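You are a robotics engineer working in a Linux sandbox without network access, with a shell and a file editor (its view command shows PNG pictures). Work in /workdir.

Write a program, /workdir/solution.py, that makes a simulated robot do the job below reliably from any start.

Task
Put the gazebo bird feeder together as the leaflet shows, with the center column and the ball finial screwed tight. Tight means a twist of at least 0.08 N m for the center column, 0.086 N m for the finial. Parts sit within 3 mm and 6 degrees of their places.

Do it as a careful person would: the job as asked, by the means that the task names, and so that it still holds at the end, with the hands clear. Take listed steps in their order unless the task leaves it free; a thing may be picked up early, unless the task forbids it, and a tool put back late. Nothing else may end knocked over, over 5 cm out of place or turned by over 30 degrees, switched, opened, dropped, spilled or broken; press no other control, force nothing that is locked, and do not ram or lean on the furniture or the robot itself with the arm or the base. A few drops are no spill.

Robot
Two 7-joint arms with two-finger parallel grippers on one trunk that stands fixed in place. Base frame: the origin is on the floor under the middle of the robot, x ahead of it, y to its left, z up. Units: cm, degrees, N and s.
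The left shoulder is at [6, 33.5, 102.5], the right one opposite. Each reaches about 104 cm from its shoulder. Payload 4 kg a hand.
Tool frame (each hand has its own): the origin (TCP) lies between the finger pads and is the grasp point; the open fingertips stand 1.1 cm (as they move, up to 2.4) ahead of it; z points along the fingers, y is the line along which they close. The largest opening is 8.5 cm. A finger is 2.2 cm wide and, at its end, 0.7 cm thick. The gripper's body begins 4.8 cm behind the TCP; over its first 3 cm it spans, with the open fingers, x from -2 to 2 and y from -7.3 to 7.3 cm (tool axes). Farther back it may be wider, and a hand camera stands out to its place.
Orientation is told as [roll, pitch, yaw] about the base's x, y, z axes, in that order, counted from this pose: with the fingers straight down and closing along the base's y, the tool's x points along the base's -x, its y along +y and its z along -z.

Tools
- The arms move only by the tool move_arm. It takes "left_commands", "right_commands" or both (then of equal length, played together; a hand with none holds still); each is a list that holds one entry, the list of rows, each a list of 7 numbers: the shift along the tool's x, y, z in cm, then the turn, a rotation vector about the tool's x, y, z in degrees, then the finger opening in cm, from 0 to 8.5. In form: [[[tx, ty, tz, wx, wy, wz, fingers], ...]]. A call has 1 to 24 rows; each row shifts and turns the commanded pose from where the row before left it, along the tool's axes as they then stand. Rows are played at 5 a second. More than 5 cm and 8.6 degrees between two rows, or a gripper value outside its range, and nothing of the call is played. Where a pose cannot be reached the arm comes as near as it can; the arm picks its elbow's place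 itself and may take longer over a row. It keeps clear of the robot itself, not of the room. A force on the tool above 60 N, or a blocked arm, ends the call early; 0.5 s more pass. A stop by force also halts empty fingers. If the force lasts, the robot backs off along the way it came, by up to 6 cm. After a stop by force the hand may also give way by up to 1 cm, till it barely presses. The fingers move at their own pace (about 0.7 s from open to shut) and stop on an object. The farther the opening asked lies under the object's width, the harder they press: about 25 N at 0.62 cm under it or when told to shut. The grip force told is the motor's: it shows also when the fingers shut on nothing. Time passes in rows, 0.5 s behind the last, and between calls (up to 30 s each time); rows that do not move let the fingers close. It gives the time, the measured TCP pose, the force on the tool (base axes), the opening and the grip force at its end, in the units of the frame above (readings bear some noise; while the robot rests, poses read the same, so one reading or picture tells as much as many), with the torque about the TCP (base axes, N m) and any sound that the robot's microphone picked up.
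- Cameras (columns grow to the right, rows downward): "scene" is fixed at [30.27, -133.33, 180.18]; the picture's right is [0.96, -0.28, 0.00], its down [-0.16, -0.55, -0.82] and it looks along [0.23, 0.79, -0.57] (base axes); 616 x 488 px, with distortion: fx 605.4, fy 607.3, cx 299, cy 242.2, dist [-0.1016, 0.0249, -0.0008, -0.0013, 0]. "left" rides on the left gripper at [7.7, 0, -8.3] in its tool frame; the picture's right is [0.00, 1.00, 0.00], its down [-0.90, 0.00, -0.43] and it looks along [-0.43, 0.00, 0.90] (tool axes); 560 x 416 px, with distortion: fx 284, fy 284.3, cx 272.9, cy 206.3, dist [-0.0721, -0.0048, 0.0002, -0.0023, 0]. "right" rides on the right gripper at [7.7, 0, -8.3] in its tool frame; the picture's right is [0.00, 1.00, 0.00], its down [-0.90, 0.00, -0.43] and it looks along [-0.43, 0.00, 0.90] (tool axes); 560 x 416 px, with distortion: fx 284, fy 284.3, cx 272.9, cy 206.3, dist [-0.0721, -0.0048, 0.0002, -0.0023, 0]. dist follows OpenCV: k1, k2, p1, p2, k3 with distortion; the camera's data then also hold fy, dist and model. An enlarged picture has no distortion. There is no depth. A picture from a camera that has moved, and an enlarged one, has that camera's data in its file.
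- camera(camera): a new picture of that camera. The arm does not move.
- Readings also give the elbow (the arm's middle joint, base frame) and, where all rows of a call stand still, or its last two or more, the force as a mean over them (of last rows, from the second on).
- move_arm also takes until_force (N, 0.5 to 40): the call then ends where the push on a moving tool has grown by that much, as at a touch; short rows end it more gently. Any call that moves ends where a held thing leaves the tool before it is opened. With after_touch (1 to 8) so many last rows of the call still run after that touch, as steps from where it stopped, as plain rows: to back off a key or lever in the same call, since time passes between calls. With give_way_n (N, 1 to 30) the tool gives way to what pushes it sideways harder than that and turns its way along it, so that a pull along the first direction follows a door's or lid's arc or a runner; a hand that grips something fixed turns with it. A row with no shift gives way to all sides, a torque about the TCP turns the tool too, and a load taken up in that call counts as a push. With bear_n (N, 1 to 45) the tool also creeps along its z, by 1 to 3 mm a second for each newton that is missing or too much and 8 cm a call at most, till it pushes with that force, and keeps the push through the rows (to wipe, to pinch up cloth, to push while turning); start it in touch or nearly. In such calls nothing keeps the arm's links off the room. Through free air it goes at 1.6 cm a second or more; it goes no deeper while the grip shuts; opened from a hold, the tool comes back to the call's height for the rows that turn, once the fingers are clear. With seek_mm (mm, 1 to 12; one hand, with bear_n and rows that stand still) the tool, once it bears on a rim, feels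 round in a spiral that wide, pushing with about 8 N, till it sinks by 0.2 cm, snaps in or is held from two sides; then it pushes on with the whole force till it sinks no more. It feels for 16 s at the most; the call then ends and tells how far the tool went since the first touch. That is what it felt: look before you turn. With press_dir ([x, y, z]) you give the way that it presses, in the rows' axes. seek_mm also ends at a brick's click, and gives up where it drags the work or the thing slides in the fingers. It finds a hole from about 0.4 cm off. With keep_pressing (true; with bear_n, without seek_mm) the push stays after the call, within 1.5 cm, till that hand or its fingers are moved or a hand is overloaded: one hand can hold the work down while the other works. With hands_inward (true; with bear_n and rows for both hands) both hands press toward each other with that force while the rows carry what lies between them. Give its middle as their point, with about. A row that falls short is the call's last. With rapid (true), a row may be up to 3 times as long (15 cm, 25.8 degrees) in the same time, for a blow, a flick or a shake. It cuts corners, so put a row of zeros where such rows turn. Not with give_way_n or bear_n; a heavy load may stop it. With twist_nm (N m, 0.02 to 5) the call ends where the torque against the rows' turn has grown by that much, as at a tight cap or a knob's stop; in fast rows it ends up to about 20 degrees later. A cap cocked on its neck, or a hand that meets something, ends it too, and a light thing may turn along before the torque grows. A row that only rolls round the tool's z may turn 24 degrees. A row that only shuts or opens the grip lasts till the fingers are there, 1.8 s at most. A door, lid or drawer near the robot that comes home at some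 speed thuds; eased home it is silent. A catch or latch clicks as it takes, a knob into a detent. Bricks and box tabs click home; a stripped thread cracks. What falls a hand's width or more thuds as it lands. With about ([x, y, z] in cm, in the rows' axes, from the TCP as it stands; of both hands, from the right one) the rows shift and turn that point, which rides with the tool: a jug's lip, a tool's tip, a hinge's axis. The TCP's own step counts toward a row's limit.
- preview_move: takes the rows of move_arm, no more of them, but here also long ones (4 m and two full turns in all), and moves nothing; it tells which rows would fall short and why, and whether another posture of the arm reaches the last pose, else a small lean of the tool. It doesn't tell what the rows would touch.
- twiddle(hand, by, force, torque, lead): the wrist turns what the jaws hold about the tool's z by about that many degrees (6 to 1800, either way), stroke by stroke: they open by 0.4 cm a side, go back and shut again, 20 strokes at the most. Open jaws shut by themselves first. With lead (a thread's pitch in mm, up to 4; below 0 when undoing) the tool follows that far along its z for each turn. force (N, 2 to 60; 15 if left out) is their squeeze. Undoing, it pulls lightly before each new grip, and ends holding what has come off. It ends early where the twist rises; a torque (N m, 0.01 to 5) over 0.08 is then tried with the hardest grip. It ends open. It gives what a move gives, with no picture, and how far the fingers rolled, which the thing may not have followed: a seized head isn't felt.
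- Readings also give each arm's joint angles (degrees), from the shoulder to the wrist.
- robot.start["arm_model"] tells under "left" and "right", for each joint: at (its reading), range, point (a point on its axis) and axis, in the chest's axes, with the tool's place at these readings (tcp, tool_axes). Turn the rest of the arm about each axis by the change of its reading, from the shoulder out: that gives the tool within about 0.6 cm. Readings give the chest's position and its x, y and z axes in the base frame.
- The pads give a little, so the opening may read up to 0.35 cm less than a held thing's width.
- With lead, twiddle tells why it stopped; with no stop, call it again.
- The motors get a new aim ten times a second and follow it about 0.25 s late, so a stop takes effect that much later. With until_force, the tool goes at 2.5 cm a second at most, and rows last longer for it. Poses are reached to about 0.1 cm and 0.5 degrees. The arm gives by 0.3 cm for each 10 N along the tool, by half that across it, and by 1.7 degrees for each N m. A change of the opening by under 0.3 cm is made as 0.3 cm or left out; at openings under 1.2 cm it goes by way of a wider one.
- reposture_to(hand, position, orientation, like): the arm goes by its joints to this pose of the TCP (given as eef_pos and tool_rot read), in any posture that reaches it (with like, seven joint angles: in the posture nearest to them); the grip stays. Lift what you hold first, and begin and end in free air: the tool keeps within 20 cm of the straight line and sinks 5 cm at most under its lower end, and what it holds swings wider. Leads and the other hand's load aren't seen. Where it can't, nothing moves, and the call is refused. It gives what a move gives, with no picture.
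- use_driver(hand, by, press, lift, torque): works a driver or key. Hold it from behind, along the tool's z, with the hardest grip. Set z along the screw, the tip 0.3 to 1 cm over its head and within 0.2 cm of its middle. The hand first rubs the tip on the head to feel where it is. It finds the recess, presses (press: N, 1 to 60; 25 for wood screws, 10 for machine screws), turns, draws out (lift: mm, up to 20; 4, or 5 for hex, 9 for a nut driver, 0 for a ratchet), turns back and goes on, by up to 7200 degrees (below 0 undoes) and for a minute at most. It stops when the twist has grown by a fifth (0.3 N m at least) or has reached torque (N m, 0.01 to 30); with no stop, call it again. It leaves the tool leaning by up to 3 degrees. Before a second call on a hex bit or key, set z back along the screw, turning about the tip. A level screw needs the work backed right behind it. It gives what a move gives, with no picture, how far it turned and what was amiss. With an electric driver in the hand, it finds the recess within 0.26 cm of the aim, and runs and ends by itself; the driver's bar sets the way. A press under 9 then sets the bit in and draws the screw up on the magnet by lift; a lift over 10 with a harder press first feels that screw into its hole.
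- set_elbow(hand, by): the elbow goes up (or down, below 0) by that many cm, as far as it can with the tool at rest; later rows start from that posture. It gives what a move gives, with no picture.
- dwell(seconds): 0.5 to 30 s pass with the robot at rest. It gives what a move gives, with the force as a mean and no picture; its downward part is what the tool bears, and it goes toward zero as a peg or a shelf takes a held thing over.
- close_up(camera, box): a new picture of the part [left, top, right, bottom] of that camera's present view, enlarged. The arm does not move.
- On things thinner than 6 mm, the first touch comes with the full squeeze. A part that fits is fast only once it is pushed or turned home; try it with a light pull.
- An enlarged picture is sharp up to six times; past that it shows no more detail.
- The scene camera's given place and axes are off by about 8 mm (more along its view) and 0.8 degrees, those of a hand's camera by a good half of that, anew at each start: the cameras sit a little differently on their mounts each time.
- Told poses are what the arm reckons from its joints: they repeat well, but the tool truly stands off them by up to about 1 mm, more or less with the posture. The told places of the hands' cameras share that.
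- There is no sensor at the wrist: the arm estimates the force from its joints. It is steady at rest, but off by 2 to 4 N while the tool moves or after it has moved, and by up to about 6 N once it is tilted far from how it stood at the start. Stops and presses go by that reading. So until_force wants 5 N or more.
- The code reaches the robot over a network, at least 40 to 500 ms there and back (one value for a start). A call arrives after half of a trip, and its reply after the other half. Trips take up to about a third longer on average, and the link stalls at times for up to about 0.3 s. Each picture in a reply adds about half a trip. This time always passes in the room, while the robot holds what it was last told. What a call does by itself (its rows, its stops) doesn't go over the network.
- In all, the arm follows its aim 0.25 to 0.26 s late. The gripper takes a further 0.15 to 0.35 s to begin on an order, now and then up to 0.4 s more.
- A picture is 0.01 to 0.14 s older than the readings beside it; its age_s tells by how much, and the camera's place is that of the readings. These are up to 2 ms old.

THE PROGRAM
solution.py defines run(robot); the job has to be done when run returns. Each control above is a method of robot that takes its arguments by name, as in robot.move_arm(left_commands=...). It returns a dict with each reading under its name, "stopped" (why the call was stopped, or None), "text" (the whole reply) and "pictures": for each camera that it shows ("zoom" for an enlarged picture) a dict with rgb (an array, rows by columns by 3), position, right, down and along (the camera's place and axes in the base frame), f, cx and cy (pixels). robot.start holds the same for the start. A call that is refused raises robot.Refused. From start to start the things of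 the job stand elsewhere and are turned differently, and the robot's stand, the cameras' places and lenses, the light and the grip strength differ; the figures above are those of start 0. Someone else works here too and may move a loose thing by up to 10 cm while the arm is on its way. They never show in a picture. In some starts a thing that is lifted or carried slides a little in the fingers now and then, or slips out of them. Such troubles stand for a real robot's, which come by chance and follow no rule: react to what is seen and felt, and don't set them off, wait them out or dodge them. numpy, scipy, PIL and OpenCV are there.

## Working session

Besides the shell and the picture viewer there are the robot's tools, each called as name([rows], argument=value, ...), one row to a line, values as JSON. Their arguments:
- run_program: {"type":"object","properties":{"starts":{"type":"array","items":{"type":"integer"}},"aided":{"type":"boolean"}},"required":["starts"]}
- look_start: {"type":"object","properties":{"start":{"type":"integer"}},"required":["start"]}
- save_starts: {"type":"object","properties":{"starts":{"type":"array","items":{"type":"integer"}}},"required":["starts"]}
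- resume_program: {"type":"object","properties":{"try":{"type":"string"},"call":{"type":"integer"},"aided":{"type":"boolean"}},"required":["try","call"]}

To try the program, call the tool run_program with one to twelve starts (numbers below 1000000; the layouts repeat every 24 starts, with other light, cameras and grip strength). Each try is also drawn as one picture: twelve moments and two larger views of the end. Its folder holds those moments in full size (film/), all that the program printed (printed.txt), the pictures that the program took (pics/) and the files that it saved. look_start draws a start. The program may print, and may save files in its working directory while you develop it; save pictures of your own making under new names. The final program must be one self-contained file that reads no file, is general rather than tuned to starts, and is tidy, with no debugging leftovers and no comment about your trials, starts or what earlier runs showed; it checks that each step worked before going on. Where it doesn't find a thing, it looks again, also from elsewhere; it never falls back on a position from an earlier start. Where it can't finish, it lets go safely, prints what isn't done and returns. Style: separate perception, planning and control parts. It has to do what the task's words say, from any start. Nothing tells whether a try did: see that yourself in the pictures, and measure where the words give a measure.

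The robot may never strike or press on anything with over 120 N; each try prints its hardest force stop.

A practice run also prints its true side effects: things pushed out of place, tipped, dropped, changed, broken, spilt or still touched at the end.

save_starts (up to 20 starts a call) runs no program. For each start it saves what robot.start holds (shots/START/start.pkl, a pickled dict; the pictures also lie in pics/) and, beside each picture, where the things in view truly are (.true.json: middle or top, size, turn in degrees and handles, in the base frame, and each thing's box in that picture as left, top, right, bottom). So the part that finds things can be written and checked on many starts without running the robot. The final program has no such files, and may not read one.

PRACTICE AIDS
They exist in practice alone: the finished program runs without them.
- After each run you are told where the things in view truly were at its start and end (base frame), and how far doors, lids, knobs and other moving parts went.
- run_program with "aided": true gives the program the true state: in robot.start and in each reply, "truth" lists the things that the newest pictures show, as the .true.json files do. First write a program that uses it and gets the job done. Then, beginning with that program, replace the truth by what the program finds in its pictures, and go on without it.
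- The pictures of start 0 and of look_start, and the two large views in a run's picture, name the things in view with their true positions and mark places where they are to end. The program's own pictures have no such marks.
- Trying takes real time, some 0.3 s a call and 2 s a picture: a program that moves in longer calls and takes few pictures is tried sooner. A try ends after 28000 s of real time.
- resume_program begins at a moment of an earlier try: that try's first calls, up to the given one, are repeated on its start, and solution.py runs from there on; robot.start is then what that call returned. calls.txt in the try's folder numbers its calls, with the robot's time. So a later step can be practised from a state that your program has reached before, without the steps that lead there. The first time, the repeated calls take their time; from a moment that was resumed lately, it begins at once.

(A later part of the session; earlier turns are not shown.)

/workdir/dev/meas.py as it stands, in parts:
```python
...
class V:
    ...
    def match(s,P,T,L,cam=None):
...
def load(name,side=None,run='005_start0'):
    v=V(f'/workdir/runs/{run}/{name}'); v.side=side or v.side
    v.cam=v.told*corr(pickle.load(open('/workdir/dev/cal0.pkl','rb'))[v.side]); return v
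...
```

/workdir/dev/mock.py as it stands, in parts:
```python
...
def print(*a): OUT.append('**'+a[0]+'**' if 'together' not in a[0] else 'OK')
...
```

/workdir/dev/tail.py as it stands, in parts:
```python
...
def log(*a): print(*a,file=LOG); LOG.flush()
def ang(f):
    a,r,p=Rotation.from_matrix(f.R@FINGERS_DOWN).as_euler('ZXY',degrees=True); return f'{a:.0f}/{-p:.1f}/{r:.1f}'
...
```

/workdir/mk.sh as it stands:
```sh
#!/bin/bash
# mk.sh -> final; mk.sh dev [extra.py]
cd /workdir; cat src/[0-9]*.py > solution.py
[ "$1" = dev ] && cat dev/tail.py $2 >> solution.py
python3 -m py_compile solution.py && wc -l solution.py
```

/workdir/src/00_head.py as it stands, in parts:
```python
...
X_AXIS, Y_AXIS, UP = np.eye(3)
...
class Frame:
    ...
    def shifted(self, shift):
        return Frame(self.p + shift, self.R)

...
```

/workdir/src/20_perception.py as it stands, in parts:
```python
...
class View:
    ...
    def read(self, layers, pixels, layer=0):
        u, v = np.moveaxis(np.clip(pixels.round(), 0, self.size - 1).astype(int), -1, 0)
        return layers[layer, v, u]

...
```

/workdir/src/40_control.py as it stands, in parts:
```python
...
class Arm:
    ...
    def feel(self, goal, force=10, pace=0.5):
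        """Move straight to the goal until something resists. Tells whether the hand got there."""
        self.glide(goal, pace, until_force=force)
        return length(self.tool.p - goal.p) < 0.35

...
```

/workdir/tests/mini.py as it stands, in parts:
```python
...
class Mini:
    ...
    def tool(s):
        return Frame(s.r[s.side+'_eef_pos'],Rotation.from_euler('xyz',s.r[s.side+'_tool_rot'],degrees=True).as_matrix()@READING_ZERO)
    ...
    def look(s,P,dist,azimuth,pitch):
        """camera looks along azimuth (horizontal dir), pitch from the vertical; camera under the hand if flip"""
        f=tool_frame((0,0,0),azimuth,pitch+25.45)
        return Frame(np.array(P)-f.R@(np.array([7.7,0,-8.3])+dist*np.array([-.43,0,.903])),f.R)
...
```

```bash
cd /workdir; awk '/^# make_room/{f=1} f{print; n++} n>42{exit}' runs/050_start20/log.txt | cut -c1-200
```

```text
# make_room | call 36 real 100
# set_aside finial [59.16  4.16 75.84] yaw 82.2 lean [56.6 -7.7] | call 36 real 109
# approach left finial [59.16  4.16 75.84] yaw 82.2 lean [56.6 -7.7] pick -8/10.8/0.0 place [60.   49.15 76.75] 90/10.8/-0.0 cost 6.4 | call 36 real 126
37    l 8r [ 53.64  26.64 101.06] 75/-14.4/-9.3 F [-0. -2.  1.] Tz 0.19 g 4.64 0 q [ -9  22  -8  88 -15  66 -66] t 120.5  
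38    l 8r [57.12 15.31 92.51] 32/0.4/-9.5 F [ 0. -2.  2.] Tz 0.13 g 4.64 0 q [  6  33 -15  86   3  54 -52] t 122.8  
39    l 8r [60.7   3.94 83.61] -8/10.8/-0.1 F [0. 0. 2.] Tz 0.18 g 4.64 0 q [ 22  48 -15  77  21  48 -36] t 125.0  
40    look l 1220.2
  track finial [59.13  4.14 75.84] yaw 81.9 lean [56.6 -8.1] moved [-0.03 -0.01 -0.01] [ 0.   0.  -0.4] sup ['0.86/64'] 
41    l 9r [61.52  3.84 79.16] -8/10.8/-0.2 F [ 1. -0.  2.] Tz 0.13 g 4.64 0 q [ 22  52 -14  77  22  43 -37] t 127.7  
42    l 4r [61.8   3.71 77.4 ] -8/10.6/0.2 F [3. 0. 2.] Tz 0.1 g 4.64 0 q [ 22  54 -14  76  23  43 -37] t 129.1  
43    l 2r [62.05  3.75 76.76] -8/10.6/0.1 F [ 1. -0.  3.] Tz 0.2 g 4.64 0 q [ 22  55 -14  76  23  42 -38] t 130.0  
44    l 1r [61.98  3.77 76.74] -8/10.9/-0.2 F [ 0. -1.  3.] Tz 0.03 g 3.1 25 q [ 22  54 -14  77  23  41 -38] t 131.9  
45    l 7r [62.02  3.81 80.27] -8/10.9/-0.2 F [ 1. -2. -1.] Tz 0.04 g 3.1 25 q [ 21  52 -15  76  22  45 -36] t 133.9  
46    l 12r [67.7  16.22 81.28] 10/10.7/-0.1 F [-0. -3. -1.] Tz 0.16 g 3.1 26 q [ 12  51 -11  73  18  48 -39] t 139.4  
47    l 6r [69.71 19.88 80.88] 28/10.9/-0.1 F [-0. -2.  0.] Tz 0.34 g 3.1 25 q [ 13  54  -5  68  14  51 -51] t 141.2  
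48    l 14r [70.63 33.18 89.16] 45/10.8/-0.1 F [ 1. -3. -0.] Tz 0.15 g 3.1 25 q [  2  48  -2  63  11  63 -54] t 144.5  
49    l 14r [65.68 45.87 80.37] 68/10.7/-0.1 F [ 2. -3.  1.] Tz 0.18 g 3.1 24 q [ -5  50   5  76   7  49 -64] t 147.9  
50    l 6r [62.53 46.51 79.94] 90/11.0/-0.2 F [ 2. -1.  1.] Tz 0.09 g 3.1 25 q [ -2  50  10  78   4  50 -84] t 149.7  
51    l 5r [59.99 49.14 80.29] 90/10.7/0.3 F [ 1. -1. -0.] Tz -0.01 g 3.1 25 q [ -5  48  10  83   4  48 -80] t 151.2  
52    r 20r [59.88 20.58 99.5 ] -90/-34.6/-0.2 F [-0. -2.  5.] Tz -0.06 g 8.53 0 q [  30   54  -11   42  -21   66 -120] t 155.8  
53    look l 766.3
54    look r 1627.0
  track finial [59.99 46.26 79.39] yaw -180.0 lean [-0.  57.2] moved [-0.01  0.01  0.01] [0.4 0.  0.1] sup ['0.82/45', '0.96/45'] 
55    l 5r [59.99 49.16 78.22] 90/10.7/0.3 F [ 1. -0.  3.] Tz 0.09 g 3.1 25 q [ -5  50  10  83   4  46 -81] t 157.9  
56    l 6r [60.07 49.24 76.65] 90/10.3/0.0 F [-1. -1.  4.] Tz 0.08 g 3.1 24 q [ -6  51  10  84   3  44 -80] t 159.7  
57    l 1r [60.12 49.15 76.53] 90/10.3/0.0 F [ 1. -0.  3.] Tz 0.05 g 4.61 0 q [ -6  51  10  84   3  44 -80] t 160.8  
58    l 8r [60.11 47.93 83.54] 90/10.3/-0.1 F [ 1. -1. -0.] Tz -0.05 g 4.61 0 q [ -4  45  11  82   3  52 -80] t 163.0  
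# approach left base [75.08  4.41 73.98] yaw 27.1 lean [-0. -0.] pick 27/30.0/-0.0 place [61.38  6.52 77.62] 32/30.0/0.0 cost 0.0 | call 58 real 170
59    r 8r [ 56.66   1.04 103.13] -98/-31.6/-0.3 F [-0. -2.  2.] Tz -0.06 g 8.53 0 q [  13   32  -12   76  -24   59 -111] t 165.2  
60    r 8r [ 53.23 -18.49 106.56] -107/-28.2/-0.7 F [-1. -1.  2.] Tz -0.09 g 8.53 0 q [  -5   18   -7   88  -27   67 -100] t 167.6  
61    r 8r [ 49.98 -37.97 109.99] -115/-25.2/0.1 F [-0. -1.  3.] Tz -0.06 g 8.53 0 q [-22  15   2  84 -26  81 -86] t 169.7  
62    l 7r [58.72 38.64 95.11] 77/14.4/-1.6 F [ 0.  2. -1.] Tz -0.04 g 6.8 0 q [  7  31   9  84  10  60 -82] t 172.3  
63    l 7r [ 57.23  29.36 106.74] 63/18.5/-2.8 F [-1. -1.  2.] Tz 0.02 g 6.8 0 q [ 18  22   6  78  16  74 -80] t 174.3  
64    l 7r [62.91 18.26 95.22] 45/24.4/-2.2 F [1. 0. 1.] Tz 0.11 g 6.8 0 q [ 28  35   4  81  24  56 -83] t 176.2  
65    l 7r [68.64  7.27 83.65] 27/30.1/-0.2 F [-0. -0.  2.] Tz 0.21 g 6.8 0 q [ 36  52   4  73  34  44 -83] t 178.3  
66    look l 358.8
  track base [75.04  4.36 73.98] yaw 27.1 lean [-0. -0.] moved [-0.03 -0.05 -0.  ] [-0. -0. -0.] sup ['0.97/364'] ERR [-0.06 -0.04 -0.02] yaw 0.1 truetilt 0
67    l 9r [70.68  8.19 79.88] 27/30.1/-0.2 F [ 0. -2.  3.] Tz 0.26 g 6.8 0 q [ 34  56   4  71  34  42 -83] t 181.1  
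68    l 4r [71.42  8.61 78.07] 27/30.0/0.3 F [-2. -2.  1.] Tz 0.31 g 6.8 0 q [ 34  58   5  70  34  40 -83] t 182.4  
69    l 2r [71.64  8.74 77.62] 27/30.0/0.3 F [-1. -2.  1.] Tz 0.26 g 6.8 0 q [ 33  59   5  70  34  40 -83] t 183.4  
70    l 1r [71.81  8.84 77.78] 27/30.2/-0.3 F [ 2. -1.  2.] Tz 0.19 g 5.51 23 q [ 33  59   5  70  34  39 -83] t 184.6  
71    l 5r [71.7   8.8  78.07] 27/30.0/0.1 F [-0. -3. -3.] Tz 0.37 g 5.47 22 q [ 33  59   5  70  34  40 -82] t 186.1  
72    l 13r [61.43  6.52 78.62] 32/30.3/0.0 F [ 2. -1. -2.] Tz 0.31 g 5.36 23 q [ 45  52  10  85  35  38 -98] t 189.3  
```

```bash
cd /workdir && grep -n "^# \(make_room\|set_aside\|rake\|recover\|approach.*\(finial\|base\)\|fit_part finial\)\|MISHAP\|fallen fin\|find fin" runs/050_start22/log.txt | cut -c1-230; grep -n "MISHAP" -B4 runs/050_start23/log.txt runs/050_start20/log.txt | cut -c1-220;  grep -n "find \(eave\|seed\|base\|roof\)" runs/050_start2[03]/log.txt | cut -c1-120
```

```text
77:  find finial [88.37  4.35 75.86] yaw 19.8 lean [ 19.4 -53.8] 0.7060301507537688 
78:# make_room | call 36 real 103
79:# set_aside finial [88.37  4.35 75.86] yaw 19.8 lean [ 19.4 -53.8] | call 36 real 115
80:# approach left base [65.91  6.45 73.97] yaw 55.0 lean [-0.  0.] pick 55/0.0/-0.0 place [58.79  6.31 77.32] 70/-0.0/0.0 cost 0.0 | call 36 real 124
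94:# set_aside finial [88.37  4.35 75.86] yaw 19.8 lean [ 19.4 -53.8] | call 48 real 151
259:!!! MISHAP the seed tube is not where it was | call 186
260:# recover | call 186 real 356
985:# fit_part finial | call 704 real 1162
986:# make_room | call 704 real 1163
987:# set_aside finial [88.37  4.36 75.86] yaw 19.8 lean [ 19.4 -53.7] | call 704 real 1165
988:# rake finial [88.37  4.36 75.86] yaw 19.8 lean [ 19.4 -53.7] | call 704 real 1170
989:# approach left finial [88.37  4.36 75.86] yaw 19.8 lean [ 19.4 -53.7] pick -40/40.0/0.0 place [83.08 16.11 77.94] -40/40.0/0.0 cost 11.3 | call 704 real 1172
999:# recover | call 712 real 1189
1037:  find finial [86.57 12.7  75.86] yaw 12.8 lean [ 12.7 -55.7] 0.6716981132075471 
1038:  fallen finial [86.59 12.7  75.83] yaw 12.8 lean [ 12.7 -55.7] tilt 94 sup 0.68  | call 742
1074:  fallen finial [86.6  12.62 75.84] yaw 13.6 lean [ 13.4 -55.5] tilt 94 sup 0.81  | call 777
1075:!!! MISHAP no hand can bring the finial to its seat | call 777
1076:# recover | call 777 real 1312
1108:  find finial [86.59 12.71 75.83] yaw 12.9 lean [ 12.8 -55.7] 0.6401515151515151 
1109:  fallen finial [86.59 12.71 75.82] yaw 12.9 lean [ 12.8 -55.7] tilt 94 sup 0.64  | call 801
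1147:  fallen finial [86.63 12.62 75.82] yaw 13.6 lean [ 13.5 -55.5] tilt 94 sup 0.79  | call 838
1148:# fit_part finial | call 838 real 1445
1149:# rake finial [86.63 12.62 75.82] yaw 13.6 lean [ 13.5 -55.5] | call 838 real 1446
1150:# approach left finial [86.63 12.62 75.82] yaw 13.6 lean [ 13.5 -55.5] pick -46/55.0/0.0 place [84.82 14.99 77.67] -46/55.0/0.0 cost 9.1 | call 838 real 1448
1165:# recover | call 851 real 1480
1206:  find finial [84.34 20.43 75.85] yaw 5.0 lean [  5.  -56.9] 0.6955128205128205 
1207:  fallen finial [84.35 20.43 75.83] yaw 5.0 lean [  5.  -56.9] tilt 94 sup 0.70  | call 884
1243:  fallen finial [84.36 20.34 75.82] yaw 5.5 lean [  5.5 -56.9] tilt 94 sup 0.82  | call 919
1244:# set_aside finial [84.36 20.34 75.82] yaw 5.5 lean [  5.5 -56.9] | call 919 real 1596
1245:# approach left finial [84.36 20.34 75.82] yaw 5.5 lean [  5.5 -56.9] pick 6/30.0/4.2 place [71.25 35.74 76.93] -45/15.0/4.2 cost 8.0 | call 919 real 1603
1268:# approach left finial [73.21 37.22 75.83] yaw -45.0 lean [-40.4 -40.4] pick 45/19.2/0.0 place [64.81  3.82 98.25] 88/-75.0/-0.0 cost 1.8 | call 939 real 1643
runs/050_start23/log.txt-285-211    r 9r [ 72.13 -13.11  83.32] -110/-54.7/-0.3 F [1. 2. 1.] Tz 0.01 g 7.6 0 q [ -5  59  -2  78 -72  54 -54] t 470.0  
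runs/050_start23/log.txt-286-212    r 4r [ 72.63 -11.52  82.4 ] -110/-55.1/-0.1 F [1. 1. 1.] Tz 0.09 g 7.6 0 q [ -4  61  -2  77 -73  53 -54] t 471.5  
runs/050_start23/log.txt-287-213    r 2r [ 72.98 -11.15  82.31] -110/-54.8/0.6 F [-0.  1.  6.] Tz -0.07 g 7.6 1 q [ -3  61  -2  76 -73  52 -54] t 472.5  
runs/050_start23/log.txt-288-214    r 1r [ 72.97 -11.08  82.31] -110/-54.8/0.7 F [ 1.  1. 10.] Tz -0.03 g 7.64 1 q [ -3  61  -2  76 -74  52 -54] t 473.3  
runs/050_start23/log.txt:289:!!! MISHAP the right hand's fingers met something | call 214
--
runs/050_start20/log.txt-866-623    r 10r [ 64.58 -40.66  78.94] 57/30.1/-0.1 F [-1. -2.  2.] Tz -0.02 g 3.89 0 q [-33  53 -18  86 -25  40  98] t 1165.6  
runs/050_start20/log.txt-867-624    r 4r [ 65.01 -39.84  77.24] 57/30.1/-0.1 F [-2. -2.  2.] Tz -0.19 g 3.89 0 q [-32  55 -18  85 -25  38  99] t 1166.9  
runs/050_start20/log.txt-868-625    r 2r [ 65.23 -39.52  76.71] 57/29.6/0.1 F [-1. -2.  4.] Tz -0.15 g 3.89 0 q [-31  56 -18  85 -25  38  98] t 1167.9  
runs/050_start20/log.txt-869-626    r 1r [ 65.22 -39.52  76.72] 57/29.6/0.1 F [-1. -2.  4.] Tz -0.15 g 1.76 0 q [-31  56 -18  85 -25  38  98] t 1169.1  
runs/050_start20/log.txt:870:!!! MISHAP the fingers did not close on the eave ring | call 626
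runs/050_start20/log.txt:39:  find base [75.08  4.38 74.04] yaw 27.2 lean [0. 0.] 0.592326139088729 ERR [-0.02 -0.02  0.
runs/050_start20/log.txt:41:  find eave ring [ 71.45 -41.28  74.  ] yaw -2.5 lean [ 0. -0.] 0.582258064516129 ERR [-0.15
runs/050_start20/log.txt:43:  find roof [77.01 31.45 74.16] yaw 18.0 lean [-0.  0.] 0.5831460674157304 ERR [0.11 0.25 0.
runs/050_start20/log.txt:50:  find base [75.08  4.41 74.01] yaw 27.1 lean [-0.  0.] 0.8419442556084297 ERR [-0.02  0.01 
runs/050_start20/log.txt:52:  find eave ring [ 71.62 -41.06  74.02] yaw 57.3 lean [-0. -0.] 0.8978583196046128 ERR [0.02
runs/050_start20/log.txt:54:  find roof [76.88 31.24 74.06] yaw 17.5 lean [-0. -0.] 0.7486157253599114 ERR [-0.02  0.04 
runs/050_start20/log.txt:64:  find base [75.08  4.41 73.98] yaw 27.1 lean [-0. -0.] 0.8405846363018354 ERR [-0.02  0.01 
runs/050_start20/log.txt:66:  find roof [76.88 31.24 74.05] yaw 17.5 lean [-0. -0.] 0.7464008859357697 ERR [-0.02  0.04 
runs/050_start20/log.txt:73:  find eave ring [ 71.62 -41.05  74.01] yaw -2.6 lean [0. 0.] 0.8976897689768977 ERR [0.02 0
runs/050_start20/log.txt:75:  find seed tube [ 71.04 -14.58  73.91] yaw -1.5 lean [-0. -0.] 0.7608024691358025 ERR [ 0.0
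runs/050_start20/log.txt:912:  find eave ring [ 77.82 -42.87  74.01] yaw 54.1 lean [-0. -0.] 0.939047619047619 ERR [0.02
runs/050_start23/log.txt:38:  find base [76.12 11.33 73.95] yaw -0.4 lean [0. 0.] 0.5349750178443968 ERR [ 0.02 -0.37 -0
runs/050_start23/log.txt:40:  find eave ring [ 76.66 -31.25  74.05] yaw 13.8 lean [0. 0.] 0.756578947368421 ERR [-0.04  
runs/050_start23/log.txt:42:  find roof [77.31 37.45 73.98] yaw 51.8 lean [-0. -0.] 0.5965811965811966 ERR [ 0.21  0.25 
runs/050_start23/log.txt:49:  find base [76.02 11.63 73.97] yaw 0.2 lean [-0. -0.] 0.8336948662328272 ERR [-0.08 -0.07 -
runs/050_start23/log.txt:51:  find eave ring [ 76.66 -31.37  74.06] yaw 14.2 lean [0. 0.] 0.8605313092979127 ERR [-0.04 
runs/050_start23/log.txt:53:  find roof [76.93 37.12 74.01] yaw 52.1 lean [-0. -0.] 0.7667238421955404 ERR [-0.17 -0.08 
runs/050_start23/log.txt:63:  find base [76.02 11.63 73.97] yaw 0.2 lean [-0. -0.] 0.8336948662328272 ERR [-0.08 -0.07 -
runs/050_start23/log.txt:65:  find roof [76.93 37.12 74.02] yaw 52.1 lean [-0. -0.] 0.7667238421955404 ERR [-0.17 -0.08 
runs/050_start23/log.txt:72:  find eave ring [ 76.66 -31.37  74.06] yaw 14.2 lean [0. 0.] 0.8614800759013282 ERR [-0.04 
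runs/050_start23/log.txt:74:  find seed tube [ 71.69 -10.06  73.96] yaw 0.4 lean [-0. -0.] 0.7283163265306123 ERR [-0.01
runs/050_start23/log.txt:327:  find seed tube [ 71.54 -18.63  73.95] yaw 0.3 lean [-0.  0.] 0.6935779816513762 ERR [ 0.0
```

```bash
cd /workdir && cat > /tmp/x.py <<'EOF'
def RESUME(job):
    l,r=job.arms['left'],job.arms['right']; l.opening=2.2
    log(l.tool.p,ang(l.tool),l.width,r.tool.p,ang(r.tool))
    pts=l.tool.p+np.mgrid[-5:6:2,-5:6:2,-5:6:2].reshape(3,-1).T
    l.look(pts); r.look(pts)
    for i in range(5):
        l.feel(l.tool.shifted(UP*-1),7,.3)
    l.look(pts); r.look(pts)
EOF
./mk.sh dev /tmp/x.py
```

```text
2247 solution.py
```

resume_program(try="049_start20", call=52, aided=true)

```text
start 20: the program ran to its end; ended at 162 s after 9 calls; force stops 0; side effects: feeder finial is still touched; picture: runs/051_start20/film.png
truly, at the start (base frame, cm): feeder base middle [75.1, 4.4, 75.3], turned -93.0 degrees; gazebo post middle [54.3, 28.9, 80.0], turned -86.0 degrees; gazebo post middle [54.5, 24.5, 80.0], turned -86.0 degrees; gazebo post middle [54.8, 20.1, 80.0], turned -86.0 degrees; shingle roof middle [76.9, 31.2, 78.7], turned -102.0 degrees; gazebo post middle [58.5, 29.2, 80.0], turned -86.0 degrees; gazebo post middle [58.7, 24.8, 80.0], turned -86.0 degrees; gazebo post middle [59.0, 20.4, 80.0], turned -86.0 degrees; eave ring middle [71.6, -41.1, 74.7], turned 57.0 degrees; seed tube middle [71.0, -14.6, 78.8], turned -75.0 degrees; gazebo railing middle [53.3, -11.0, 77.3], turned -85.0 degrees; gazebo railing middle [53.8, -17.1, 77.3], turned -85.0 degrees; gazebo railing middle [54.4, -23.3, 77.3], turned -85.0 degrees; gazebo railing middle [57.7, -10.6, 77.3], turned -85.0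 degrees; gazebo railing middle [58.2, -16.7, 77.3], turned -85.0 degrees; gazebo railing middle [58.8, -22.9, 77.3], turned -85.0 degrees
truly, at the end (base frame, cm): feeder base middle [75.1, 4.4, 75.3], turned -93.0 degrees; gazebo post middle [54.3, 28.9, 80.0], turned -86.0 degrees; gazebo post middle [54.5, 24.5, 80.0], turned -86.0 degrees; gazebo post middle [54.8, 20.1, 80.0], turned -86.0 degrees; shingle roof middle [76.9, 31.2, 78.7], turned -102.0 degrees; gazebo post middle [58.5, 29.2, 80.0], turned -86.0 degrees; gazebo post middle [58.7, 24.8, 80.0], turned -86.0 degrees; gazebo post middle [59.0, 20.4, 80.0], turned -86.0 degrees; eave ring middle [71.6, -41.1, 74.7], turned 57.0 degrees; seed tube middle [71.0, -14.6, 78.8], turned -75.0 degrees; gazebo railing middle [53.3, -11.0, 77.3], turned -85.0 degrees; gazebo railing middle [53.8, -17.1, 77.3], turned -85.0 degrees; gazebo railing middle [54.4, -23.3, 77.3], turned -85.0 degrees; gazebo railing middle [57.7, -10.6, 77.3], turned -85.0 degrees; gazebo railing middle [58.2, -16.7, 77.3], turned -85.0 degrees; gazebo railing middle [58.8, -22.9, 77.3], turned -85.0 degrees
```

```bash
cd /workdir && cut -c1-220 runs/051_start20/log.txt; python3 - <<'EOF'
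exec(open('/workdir/dev/common.py').read())
ims=[Image.fromarray(cv2.imdecode(pickle.load(open(f,'rb'))['pic']['rgb'],-1)) for f in sorted(glob.glob('runs/051_start20/v*.pkl'))]
ims=[m.resize((400,int(400*m.height/m.width))) for m in ims]
o=Image.new('RGB',(1600,max(m.height for m in ims)))
for i,m in enumerate(ims): o.paste(m,(400*i,0))
o.save('m1.png')
EOF
```

```text
[59.97 49.16 80.24] 90/10.9/0.4 3.1 [59.95 20.61 99.03] -90/-34.3/0.1
1    look l 236.2
2    look r 1146.9
3    l 4r [60.01 49.18 79.77] 90/10.9/0.4 F [ 2. -3.  2.] Tz 0.08 g 3.1 22 q [ -5  48  11  83   4  48 -80] t 157.0 stopped in row 4 (left hand): FORCE 
4    l 4r [60.02 49.2  79.75] 90/10.9/0.4 F [ 1. -1.  1.] Tz 0.14 g 3.1 23 q [ -5  48  11  83   4  48 -80] t 158.2 stopped in row 3 (left hand): FORCE 
5    l 4r [60.04 49.2  79.69] 90/10.9/0.4 F [ 2. -2. -2.] Tz 0.18 g 3.1 23 q [ -5  48  11  83   4  48 -80] t 159.5 stopped in row 3 (left hand): FORCE 
6    l 4r [60.03 49.19 79.68] 90/10.9/0.4 F [ 2. -2.  1.] Tz 0.22 g 3.1 23 q [ -5  48  11  83   4  48 -80] t 160.7 stopped in row 3 (left hand): FORCE 
7    l 4r [60.04 49.22 79.64] 90/10.9/0.4 F [ 0. -2.  1.] Tz -0.07 g 3.1 22 q [ -5  48  11  83   3  48 -80] t 162.0 stopped in row 4 (left hand): FORCE 
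8    look l 241.9
9    look r 1159.9
end real 71
```

View /workdir/m1.png

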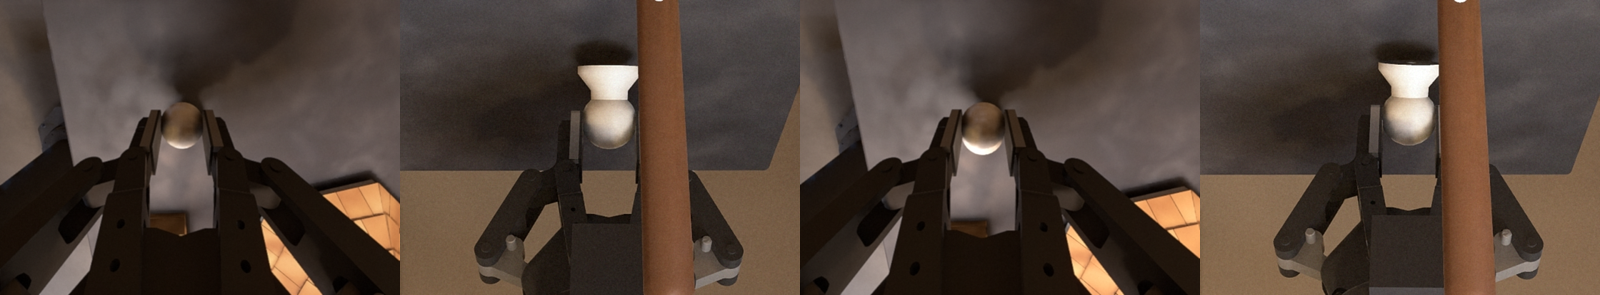

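```bash
cd /workdir
cat src/20_perception.py
```

```text
# ======================================================================================================
# Perception: colours tell roughly where a thing lies, its edges tell exactly
# ======================================================================================================

CELL = 0.5
TABLE_GRID = np.moveaxis(np.mgrid[42:118:CELL, -70:70:CELL, TABLE:TABLE + 1][..., 0], 0, -1)
WORK_AREA = TABLE_GRID[12:-32:4, 8:-8:4].reshape(-1, 3)
VIEW_DOUBT = np.full(6, 0.04)
MOUNT_DOUBT = np.array([0.3, 0.3, 0.8, 0.5, 0.5, 0.5])
EDGE_WAYS = 8
DARK = 40


class View:
    """An enlarged picture with its camera's place, and the robot's hands as they stood."""

    def __init__(self, picture, side, mounts, hands):
        u, _, vt = np.linalg.svd(np.array([picture["right"], picture["down"], picture["along"]]).T)
        self.told = Frame(picture["position"], u @ vt)
        self.side, self.mounts, self.hands = side, mounts, hands
        self.correct(mounts[side])
        self.focal, self.centre = picture["f"], np.array([picture["cx"], picture["cy"]])
        self.rgb = cv2.GaussianBlur(np.asarray(picture["rgb"], np.float32), (0, 0), 0.9)
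        self.size = np.array(self.rgb.shape[1::-1])
        self.slopes = np.gradient(np.log(self.rgb + DARK), axis=(1, 0))
        self.grain = max(float(np.median(length(np.hypot(*self.slopes)))), 0.004)
        self.edge_maps = {}

    def correct(self, correction):
        self.correction, self.camera = correction, self.told * Frame.step(correction)

    def project(self, points):
        """Pixels of the points, and the cm that a pixel spans there."""
        local = self.camera.into(points)
        scale = np.maximum(local[..., 2], 1.0) / self.focal
        return local[..., :2] / scale[..., None] + self.centre, scale

    def shows(self, pixels):
        return ((pixels > 3) & (pixels < self.size - 4)).all(-1)

    def read(self, layers, pixels, layer=0):
        u, v = np.moveaxis(np.clip(pixels.round(), 0, self.size - 1).astype(int), -1, 0)
        return layers[layer, v, u]

    def edge_map(self, slack):
        """For each direction, how clearly an edge runs that way within so many pixels, from 0 to 255."""
        if 0 not in self.edge_maps:
            normals = heading(np.arange(EDGE_WAYS) * 180 / EDGE_WAYS + 90).astype(np.float32)
            across = np.array([length(self.slopes[0] * x + self.slopes[1] * y) for x, y, _ in normals])
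            excess = np.maximum(across - 1.8 * np.roll(across, EDGE_WAYS // 2, 0) - self.grain, 0)
            self.edge_maps[0] = (255 * excess / (excess + 2 * self.grain)).round().astype(np.uint8)
        if slack not in self.edge_maps:
            disc = cv2.getStructuringElement(cv2.MORPH_ELLIPSE, (2 * slack + 1, 2 * slack + 1))
            self.edge_maps[slack] = np.array([cv2.GaussianBlur(cv2.dilate(layer, disc), (0, 0), slack * 0.6)
                                              for layer in self.edge_maps[0]])
        return self.edge_maps[slack]

    def edginess(self, points, tangents, slack):
        """How clearly the picture has each of these edges, give or take slack cm."""
        pixels, scale = self.project(points)
        way = bearing(self.project(points + 0.05 * tangents)[0] - pixels) * EDGE_WAYS / 180
        layers = self.edge_map(int(min(slack / np.median(scale), 20)))
        return self.read(layers, pixels, way.round().astype(int) % EDGE_WAYS) / 255 * self.shows(pixels)

    def nearest_edges(self, points, tangents, reach):
        """For each model edge: the direction across it, how many cm off the picture's edge lies, and how surely."""
        pixels, scale = self.project(points)
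        run = unit(self.project(points + 0.05 * tangents)[0] - pixels)
        across = run[:, ::-1] * (-1, 1)
        span = max(reach / np.median(scale), 2.0)
        steps = np.arange(-np.ceil(span) - 2, np.ceil(span) + 3)
        grid = (pixels[:, None] + across[:, None] * steps[:, None]).astype(np.float32)
        profile = np.mean([cv2.remap(self.rgb, grid + (k * run[:, None]).astype(np.float32), None, cv2.INTER_CUBIC,
                                     borderMode=cv2.BORDER_REPLICATE) for k in (-1.5, 0, 1.5)], 0)
        slope = length(profile[:, 2:] - profile[:, :-2]) / 2
        before, peak, after, steps = slope[:, :-2], slope[:, 1:-1], slope[:, 2:], steps[2:-2]
        contrast = peak / (profile[:, 2:-2].mean(2) + DARK)
        strength = ((peak >= before) & (peak > after)) * np.clip(contrast / self.grain / 4 - 0.35, 0, 1)
        best = np.arange(len(points)), (strength * np.exp(-(steps / span) ** 2)).argmax(1)
        offset = steps[best[1]] + (before - after)[best] / np.minimum((before - 2 * peak + after)[best], -1e-9) / 2
        normal = np.c_[across, -(across * (pixels - self.centre)).sum(1) / self.focal] @ self.camera.R.T
        return normal, offset * scale, strength[best] * self.shows(pixels), np.hypot(0.04, 0.4 * scale)

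    def sees(self, points, things):
        return self.shows(self.project(points)[0]) & in_sight(self.camera.p, points, self.hands + things)

    def edges_of(self, members, things):
        """Points and directions of the members' edges that this view can show."""
        outlines = [(m.frame, *m.kind.shape.outline(m.frame.into(self.camera.p))) for m in members]
        points = np.vstack([frame.out(p[0]) for frame, p, _ in outlines])
        tangents = np.vstack([t[0] @ frame.R.T for frame, _, t in outlines])
        seen = self.sees(points, list({*things, *members}))
        seen &= length(np.cross(tangents, unit(points - self.camera.p))) > 0.25
        return points[seen], tangents[seen]

    def colours(self):
        """For each colour of the kit, how much each pixel has it. The table top is the standard."""
        spots = WORK_AREA[self.sees(WORK_AREA, [])]
        table = self.read(self.rgb[None], self.project(spots)[0]) if len(spots) > 20 else self.rgb.reshape(-1, 3)
        red, green, blue = np.moveaxis(np.log((self.rgb + 4) / (np.percentile(table, 40, 0) + 4)), -1, 0)

        def above(value, low, high):
            return np.clip((value - low) / (high - low), 0, 1)[None].astype(np.float16)

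        warm, leafy = above(red - blue, 0.25, 0.5), above(green - np.maximum(red, blue), 0.05, 0.2)
        plain = (1 - warm) * (1 - leafy)
        return {"white": plain * above(green, 0.3, 0.7), "wood": warm * above(red, 0.0, 0.4), "green": leafy,
                "brown": warm * above(-green, -0.4, 0.0),
                "glass": (1 - warm) * above(green - red, 0.02, 0.1) * above(blue - green, -0.2, -0.1)}

    def without(self, things):
        """A copy of the view in which the things' edges are rubbed out and their colours tell nothing."""
        points, tangents = self.edges_of(things, things)
        strokes = self.project(np.stack([points - 0.3 * tangents, points + 0.3 * tangents], 1))[0]
        kept = cv2.polylines(free_map(self, [])[0], strokes.round().astype(np.int32), False, 0, 3)
        rest = copy.copy(self)
        rest.edge_maps = {0: self.edge_map(0) * kept}
        rest.colours = {colour: np.where(free_map(self, [t for t in things if t.kind.colour == colour]), layer, 0.4)
                        for colour, layer in self.colours.items()}
        return rest


def in_sight(eye, points, things):
    """Which of the points none of the things hides from the eye."""
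    seen = np.ones(len(points), bool)
    for thing in things:
        if seen.any():
            start = eye + 2.5 * unit(points[seen] - eye)
            margin = 0.15 if thing.kind.name == "hand" else -0.06
            seen[seen] = ~thing.kind.shape.hides(thing.frame.into(start), thing.frame.into(points[seen]), margin)
    return seen


@dataclass
class Guess:
    """A thing whose placement is in doubt by so much: shifts along, and turns about, the axes."""
    thing: Thing
    axes: Frame
    doubt: tuple

    @staticmethod
    def resting(thing, shift, yaw):
        return Guess(thing, Frame(thing.middle), (shift, shift, 0.03, 0.01, 0.01, yaw))

    @staticmethod
    def held(thing, tool, slide, swing):
        """Between the pads a thing can slide and swing, and only a ball can roll as well."""
        roll = swing / 2 if thing.kind is FINIAL else 0.12
        return Guess(thing, tool * Frame(UP), (slide, 0.03, slide, roll, swing, roll))


def best_step(members, axes, doubt, views, things):
    """The step, within the doubt, that brings the members' edges into best agreement with the pictures."""
    edges = [(view, *view.edges_of(members, things)) for view in views]
    stride = 1 + sum(len(points) for _, points, _ in edges) // 300
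    edges = [(view, points[::stride], tangents[::stride]) for view, points, tangents in edges if len(points)]
    best = np.zeros((1, 6))
    for spread in (1.0, 0.35, 0.12) if edges else ():
        trials = np.vstack([best, best[DICE.integers(len(best), size=700)] + DICE.normal(0, spread, (700, 6))])
        motions = axes.motion(trials * doubt)
        slack = 0.3 * spread * max(doubt[:3])
        scores = np.hstack([view.edginess(motions.out(points), tangents @ motions.R.swapaxes(1, 2), slack)
                            for view, points, tangents in edges]).mean(1) - 0.004 * (trials ** 2).sum(1)
        best = trials[np.argsort(-scores)[:10]]
    return best[0] * doubt


def search(guess, views, things):
    """Move the guessed thing to the best place within its doubt."""
    guess.thing.move(guess.axes.motion(best_step(guess.thing.family, guess.axes, guess.doubt, views, things)))
    fit([guess], views, things, (0.25, 0.15, 0.1))


def fit(guesses, views, things, reaches=(0.3, 0.2, 0.12, 0.08), free_mounts=False):
    """Lay the guessed things' edges on those in the pictures by robust least squares.

    Each view's place is an unknown too and, with free_mounts, so is how each camera sits on its hand.
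    """
    mounts = views[0].mounts
    sides = list(mounts) if free_mounts else []
    doubt = np.array([g.doubt for g in guesses] + [VIEW_DOUBT] * len(views) + [MOUNT_DOUBT] * len(sides))
    state = np.array([np.zeros(6)] * len(guesses) + [view.correction - mounts[view.side] for view in views]
                     + [mounts[side] for side in sides])
    origins = [guess.thing.frame for guess in guesses]

    def effect(axes, points, normals):
        normals = normals @ axes.R
        return np.c_[normals, np.radians(np.cross(axes.into(points), normals))]

    for reach in reaches:
        rows = []
        for (i, guess), (j, view) in itertools.product(enumerate(guesses), enumerate(views, len(guesses))):
            points, tangents = view.edges_of(guess.thing.family, things)
            if len(points):
                normals, *match = view.nearest_edges(points, tangents, reach)
                effects = np.zeros((len(points),) + state.shape)
                effects[:, i] = effect(guess.axes, points, normals)
                effects[:, j] = -effect(view.camera, points, normals)
                if free_mounts:
                    effects[:, sides.index(view.side) - len(sides)] = effects[:, j]
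                rows.append((effects.reshape(len(points), -1), *match))
        if not rows:
            return
        effects, offsets, strength, noise = (np.concatenate(column) for column in zip(*rows))
        change = np.zeros(state.size)
        for tolerance in (reach, reach / 2, reach / 4):
            misfit = (offsets - effects @ change) / np.maximum(tolerance, noise)
            weights = strength / noise ** 2 / (1 + misfit ** 2) ** 2
            change = np.linalg.solve(effects.T * weights @ effects + np.diag(doubt.ravel() ** -2.0),
                                     effects.T @ (weights * offsets) - (state / doubt ** 2).ravel())
        state = state + change.reshape(state.shape)
        mounts.update(zip(sides, state[len(guesses) + len(views):]))
        for guess, origin, step in zip(guesses, origins, state):
            guess.thing.move_to(guess.axes.motion(step) * origin)
        for view, step in zip(views, state[len(guesses):]):
            view.correct(mounts[view.side] + step)


def support(members, views, things):
    """The share of the members' edges that the pictures bear out, and how many edge points could be seen."""
    found = []
    for view in views:
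        points, tangents = view.edges_of(members, things)
        if len(points):
            _, offsets, strength, noise = view.nearest_edges(points, tangents, 0.1)
            aligned = view.edginess(points, tangents, 0.1) > 0.1
            found += list(aligned & (abs(offsets) < 2.2 * noise) & (strength > 0.15))
    return (np.mean(found) if found else 0.0), len(found)


def colour_scores(model, placements, views, things):
    """How well the model, placed each way on each cell of the table, covers its colours and leaves none around."""
    masks = [free_map(view, things) for view in views]

    @functools.cache
    def layer(colour, height):
        total = count = 0
        for view, mask in zip(views, masks):
            pixels = view.project(TABLE_GRID + UP * height)[0]
            free = view.shows(pixels) * view.read(mask, pixels).astype(np.float32)
            total, count = total + view.read(view.colours[colour], pixels) * free, count + free
        return np.pad(total / (count + 0.3), 50).astype(np.float32)

    skin = model.kind.shape.skin
    outward = unit(skin - skin.mean(0))
    fringe = np.vstack([skin + 1.5 * outward, skin - 1.5 * outward])
    heights = placements[0].out(fringe)[:, 2] - placements[0].out(skin)[:, 2].min()
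    probes = [(fringe[(model.kind.shape.distance(fringe) > 0.8) & (abs(heights - 1) < 1.5)], model.kind.colour, -0.7)]
    colours = sorted({member.kind.colour for member in model.family})
    for colour in colours:
        points = np.vstack([m.skin * 0.9 + m.middle * 0.1 if m is model else m.skin * 0.4 + m.middle * 0.6
                            for m in model.family if m.kind.colour == colour])
        points = model.frame.into(points)
        probes.append((points[points[:, 2] < 9] if model.kind is LEAFLET else points, colour, 1 / len(colours)))
    scores = np.zeros((len(placements),) + TABLE_GRID.shape[:2], np.float32)
    for points, colour, weight in probes:
        for score, placed in zip(scores, placements.out(DICE.permutation(points)[:90])):
            for i, j, height in (placed / (CELL, CELL, 1) + (50, 50, 0)).round().astype(int):
                score += weight / len(placed) * layer(colour, height)[i:i + len(score), j:j + score.shape[1]]
    return scores.reshape(len(placements), -1)


def free_map(view, things):
    """Marks the pixels that neither the hands nor the known things cover."""
    free = np.ones(view.size[::-1], np.uint8)
    for thing in view.hands + things:
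        for piece in thing.kind.shape.pieces:
            pixels, scale = view.project(thing.frame.out(piece.points))
            if scale.min() * view.focal > 1.5:
                cv2.fillConvexPoly(free, cv2.convexHull(pixels.round().astype(np.int32)), 0)
    return free[None]


def edge_score(kind, frames, views, slack):
    total = count = 0
    for view in views:
        points, tangents = kind.shape.outline(frames.into(view.camera.p))
        chosen = DICE.permutation(points.shape[1])[:80]
        points, tangents = frames.out(points[:, chosen]), tangents[:, chosen] @ frames.R.swapaxes(1, 2)
        total = total + view.edginess(points, tangents, slack).mean(1)
        count = count + view.shows(view.project(points)[0]).mean(1)
    return total / (count + 0.3)


def find(thing, views, things):
    """Look all over the table for the thing. Puts it at the likeliest place and gives its support there."""
    kind, findings = thing.kind, []
    widest = max(thing.family, key=lambda member: length(member.kind.shape.corners[:, :2]).max())
    seat = thing.frame.inverse() * widest.frame
    for rest in kind.rests:
        yaws = np.arange(0, 360, 7.5) if thing.riders else rest_yaws(kind, rest, 7.5)
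        placements = spin(yaws) * centred(kind, rest)
        colours = colour_scores(widest, placements * seat, views, things)
        way, cell = top = np.unravel_index(np.argsort(-colours, None)[:1500], colours.shape)
        places, colours = TABLE_GRID.reshape(-1, 3)[cell], colours[top]
        frames = placements[way].shifted(places)
        scores = colours + edge_score(widest.kind, frames * seat, views, 0.4)
        for _ in range(4):
            i = scores.argmax()
            thing.move_to(frames[i])
            for view in views:
                view.correct(view.mounts[view.side])
            search(Guess.resting(thing, 1.5 if kind is LEAFLET else 0.6, 5), views, things)
            share, count = support(thing.family, views, things)
            findings.append((share * count / (count + 20) + colours[i], thing.frame))
            scores[(length(places - places[i]) < 2.5) & (abs(wrap(way - way[i], len(yaws))) < 3)] = -np.inf
    frame = max(findings, key=lambda finding: finding[0])[1]
    return best_of(thing, frame * spin(np.arange(0, 360, kind.period if thing.riders else 360)), views, things)


@functools.cache
def colour_probes(kind):
    """Points just under a part's surface, and as many a little off it."""
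    skin = kind.shape.skin
    chosen = DICE.permutation(skin)[:30]
    under = np.array([skin[length(skin - point) < 1.7].mean(0) for point in chosen])
    return np.vstack([under, chosen + 1.2 * unit(chosen - under)])


def likeness(kind, frames, start, views, things, slack):
    """How likely a part that fell from the start lies each way: by colour, edges, free room and nearness."""
    probes, total, count = frames.out(colour_probes(kind)), 0, 0
    for view in views:
        pixels = view.project(probes)[0]
        shown = view.shows(pixels).astype(np.float32)
        total, count = total + view.read(view.colours[kind.colour], pixels) * shown, count + shown
    (within, around), points = np.split(total / (count + 0.5), 2, 1), np.split(probes, 2, 1)[0]
    buried = points[..., 2] < TABLE
    for thing in things:
        close = (abs(points - thing.middle) < np.ptp(thing.skin, axis=0) / 2).all(-1)
        buried[close] |= thing.kind.shape.distance(thing.frame.into(points[close])) < 0
    colour = (within * ~buried).mean(1) - 0.7 * around.mean(1)
    way = length((points - start.p)[..., :2]).min(1)
    return colour + 2.5 * edge_score(kind, frames, views, slack) - (way / 25) ** 2 + frames.z @ start.z / 10


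def tumble(kind, start, shift, swing, views, things):
    """The likeliest placement of a part that fell from the start, straying and turning by about so much."""
    middle, count = Frame(kind.shape.skin.mean(0)), 5000
    agility = np.repeat([1, np.degrees(1.5 / length(middle.into(kind.shape.skin)).max())], 3)
    frames = start * middle.motion(DICE.normal(0, np.repeat([shift, swing], 3), (count, 6)))
    heights = max(headroom(kind.shape, start), 3) * DICE.uniform(0, 1, count) ** 2
    frames = frames.shifted(along(UP, heights - headroom(kind.shape, frames)))
    for spread, kept in np.geomspace((min(swing / 15, 1.2), 200), (0.1, 10), 9):
        best = frames[np.argsort(-likeness(kind, frames, start, views, things, 0.08 + 0.3 * spread))[:int(kept)]]
        changes = middle.motion(DICE.normal(0, spread * DICE.uniform(0.2, 1.5, (1200, 1)), (1200, 6)) * agility)
        frames = Frame.join([best, best[DICE.integers(len(best), size=1200)] * changes])
    return frames[0]


def find_fallen(thing, start, hints, views, things):
    """Look for a part that fell from the start: at the hinted places, and standing or leaning any way around it.

    Puts it at the likeliest place and gives its support there.
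    """
    kind, leftovers, findings = thing.kind, [view.without(things) for view in views], []

    def weigh(bonus):
        share, count = support([thing], leftovers, things)
        score = likeness(kind, thing.frame[None], start, leftovers, things, 0.1)[0]
        findings.append((score + 3 * share * count / (count + 10) + bonus, thing.frame))

    middle = Frame(kind.shape.skin.mean(0) * UP)
    upsets = middle * Frame(R=turn(along(Y_AXIS, np.arange(0, 360, 90 if kind is RAILING else 180)))) * middle.inverse()
    landings = [tumble(kind, start, *spread, leftovers, things) for spread in ((1.5, 5), (2, 25), (4, 120), (10, 120))]
    for frame in Frame.join([landing * upsets for landing in landings + [thing.frame]]):
        thing.move_to(frame)
        for doubt in ((0.3, 0.3, 0.8, 4, 4, 4), (0.15, 0.15, 0.4, 2, 2, 2)):
            search(Guess(thing, thing.frame * middle, doubt), leftovers, things)
        weigh(0)
    for frame in hints:
        thing.move_to(frame)
        confirm(thing, leftovers, things)
        weigh(0.25)
    thing.move_to(grounded(kind.shape, max(findings, key=lambda finding: finding[0])[1]))
    return best_of(thing, [thing.frame], leftovers, things)


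def calibrate(views):
    """Work out how the cameras sit on the hands, from the kit's larger things as they saw them from several sides."""
    for _ in range(2):
        found = []
        for thing in [Thing(kind, Frame()) for kind in (BASE, RING, ROOF, RAILING_RACK, POST_RACK)]:
            find(thing, views, families(found))
            found.append(thing)
        members = families(found)
        for view in views:
            view.correct(view.correction - best_step(members, view.camera, MOUNT_DOUBT, [view], members))
        for reaches in ((0.6, 0.6, 0.4, 0.3), (0.5, 0.3, 0.2, 0.1, 0.1)):
            fit([Guess.resting(thing, 1, 5) for thing in found], views, members, reaches, free_mounts=True)


def track(guesses, views, things):
    """Update things from new views. Each comes with a narrow guess, and a wide one that counts if clearly better."""
    chosen = []
    for narrow, wide in guesses:
        thing, expected = narrow.thing, narrow.thing.frame
        fit([narrow], views, things)
        unmoved = support(thing.family, views, things)[0]
        search(wide, views, things)
        share, count = support(thing.family, views, things)
        moved = (share - unmoved) * count > 6 + 0.05 * count
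        if not moved:
            thing.move_to(expected)
        chosen.append(wide if moved else narrow)
    fit(chosen, views, things)


def confirm(thing, views, things):
    """The support for the thing's being where it is thought to be."""
    fit([Guess.resting(thing, 0.15, 1)], views, things)
    return support(thing.family, views, things)


def best_of(thing, frames, views, things):
    """Put the thing at the one of these places that the pictures bear out best, and give its support there."""
    findings = []
    for frame in frames:
        thing.move_to(frame)
        share, count = confirm(thing, views, things)
        findings.append((share * count / (count + 5), thing.frame))
    share, frame = max(findings, key=lambda finding: finding[0])
    thing.move_to(frame)
    return share
```

```bash
cd /workdir && cat > dev/held.py <<'EOF'
import re,glob,numpy as np,collections
R=collections.defaultdict(list)
for f in sorted(glob.glob('/workdir/runs/0[3-9]*/log.txt')):
    L=open(f).read().split('\n'); sec=''
    for i,l in enumerate(L):
        if l.startswith('# '): sec=l.split()[1]
        m=re.match(r"  track ([a-z ]+) \[.*moved \[(.*?)\] \[(.*?)\] sup \[(.*?)\]",l)
        if not m or m[1] in('base',) or 'rack' in m[1]: continue
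        sup=[tuple(map(float,x.strip("' ").split('/'))) for x in m[4].split(',') if x]
        if sec=='insert' or (sec in('take','approach') and L[i-2].count('look') and L[i-1].count('look')):
            n=sum(b for a,b in sup); R[m[1]].append((sum(a*b for a,b in sup)/max(n,1),n,np.linalg.norm(np.array(m[2].split(),float)),np.linalg.norm(np.array(m[3].split(),float)),f[14:25],i+1,sec))
for k,v in R.items():
    a=np.array([x[:4] for x in v]); print(k,len(v),'sup pct',np.percentile(a[:,0],[0,1,5,50]).round(2),'n',np.percentile(a[:,1],[0,5,50]),'shift',np.percentile(a[:,2],[50,95,99,100]).round(2),'turn',np.percentile(a[:,3],[50,95,99,100]).round(1))
    for x in v:
        if x[0]<.5 or x[2]>.9 or x[3]>5: print('     ','%.2f %d %.2f %.1f'%x[:4],*x[4:])
EOF
python3 dev/held.py
```

```text
finial 58 sup pct [0.59 0.63 0.67 0.79] n [61. 64. 82.] shift [0.07 0.15 0.19 0.23] turn [0.3 1.  1.4 1.4]
center column 27 sup pct [0.84 0.85 0.86 0.96] n [129.  142.2 160. ] shift [0.06 0.11 0.12 0.12] turn [0.1 0.3 0.3 0.3]
seed tube 56 sup pct [0.75 0.76 0.82 0.9 ] n [111.   128.25 182.5 ] shift [0.08 0.17 0.24 0.25] turn [0.4 1.  1.4 1.4]
railing 336 sup pct [0.63 0.71 0.78 0.89] n [33. 55. 91.] shift [0.05 0.16 0.44 0.66] turn [0.1 0.5 2.1 4.9]
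post 313 sup pct [0.62 0.67 0.76 0.91] n [27.  46.4 77. ] shift [0.05 0.1  0.12 0.13] turn [0.1 0.4 0.5 0.6]
eave ring 52 sup pct [0.93 0.93 0.93 0.96] n [316.   354.75 429.  ] shift [0.06 0.31 0.47 0.48] turn [0.1 0.6 1.  1.1]
roof 53 sup pct [0.78 0.8  0.81 0.88] n [247.  287.4 376. ] shift [0.06 0.14 0.4  0.56] turn [0.2 0.6 0.9 1.1]
```

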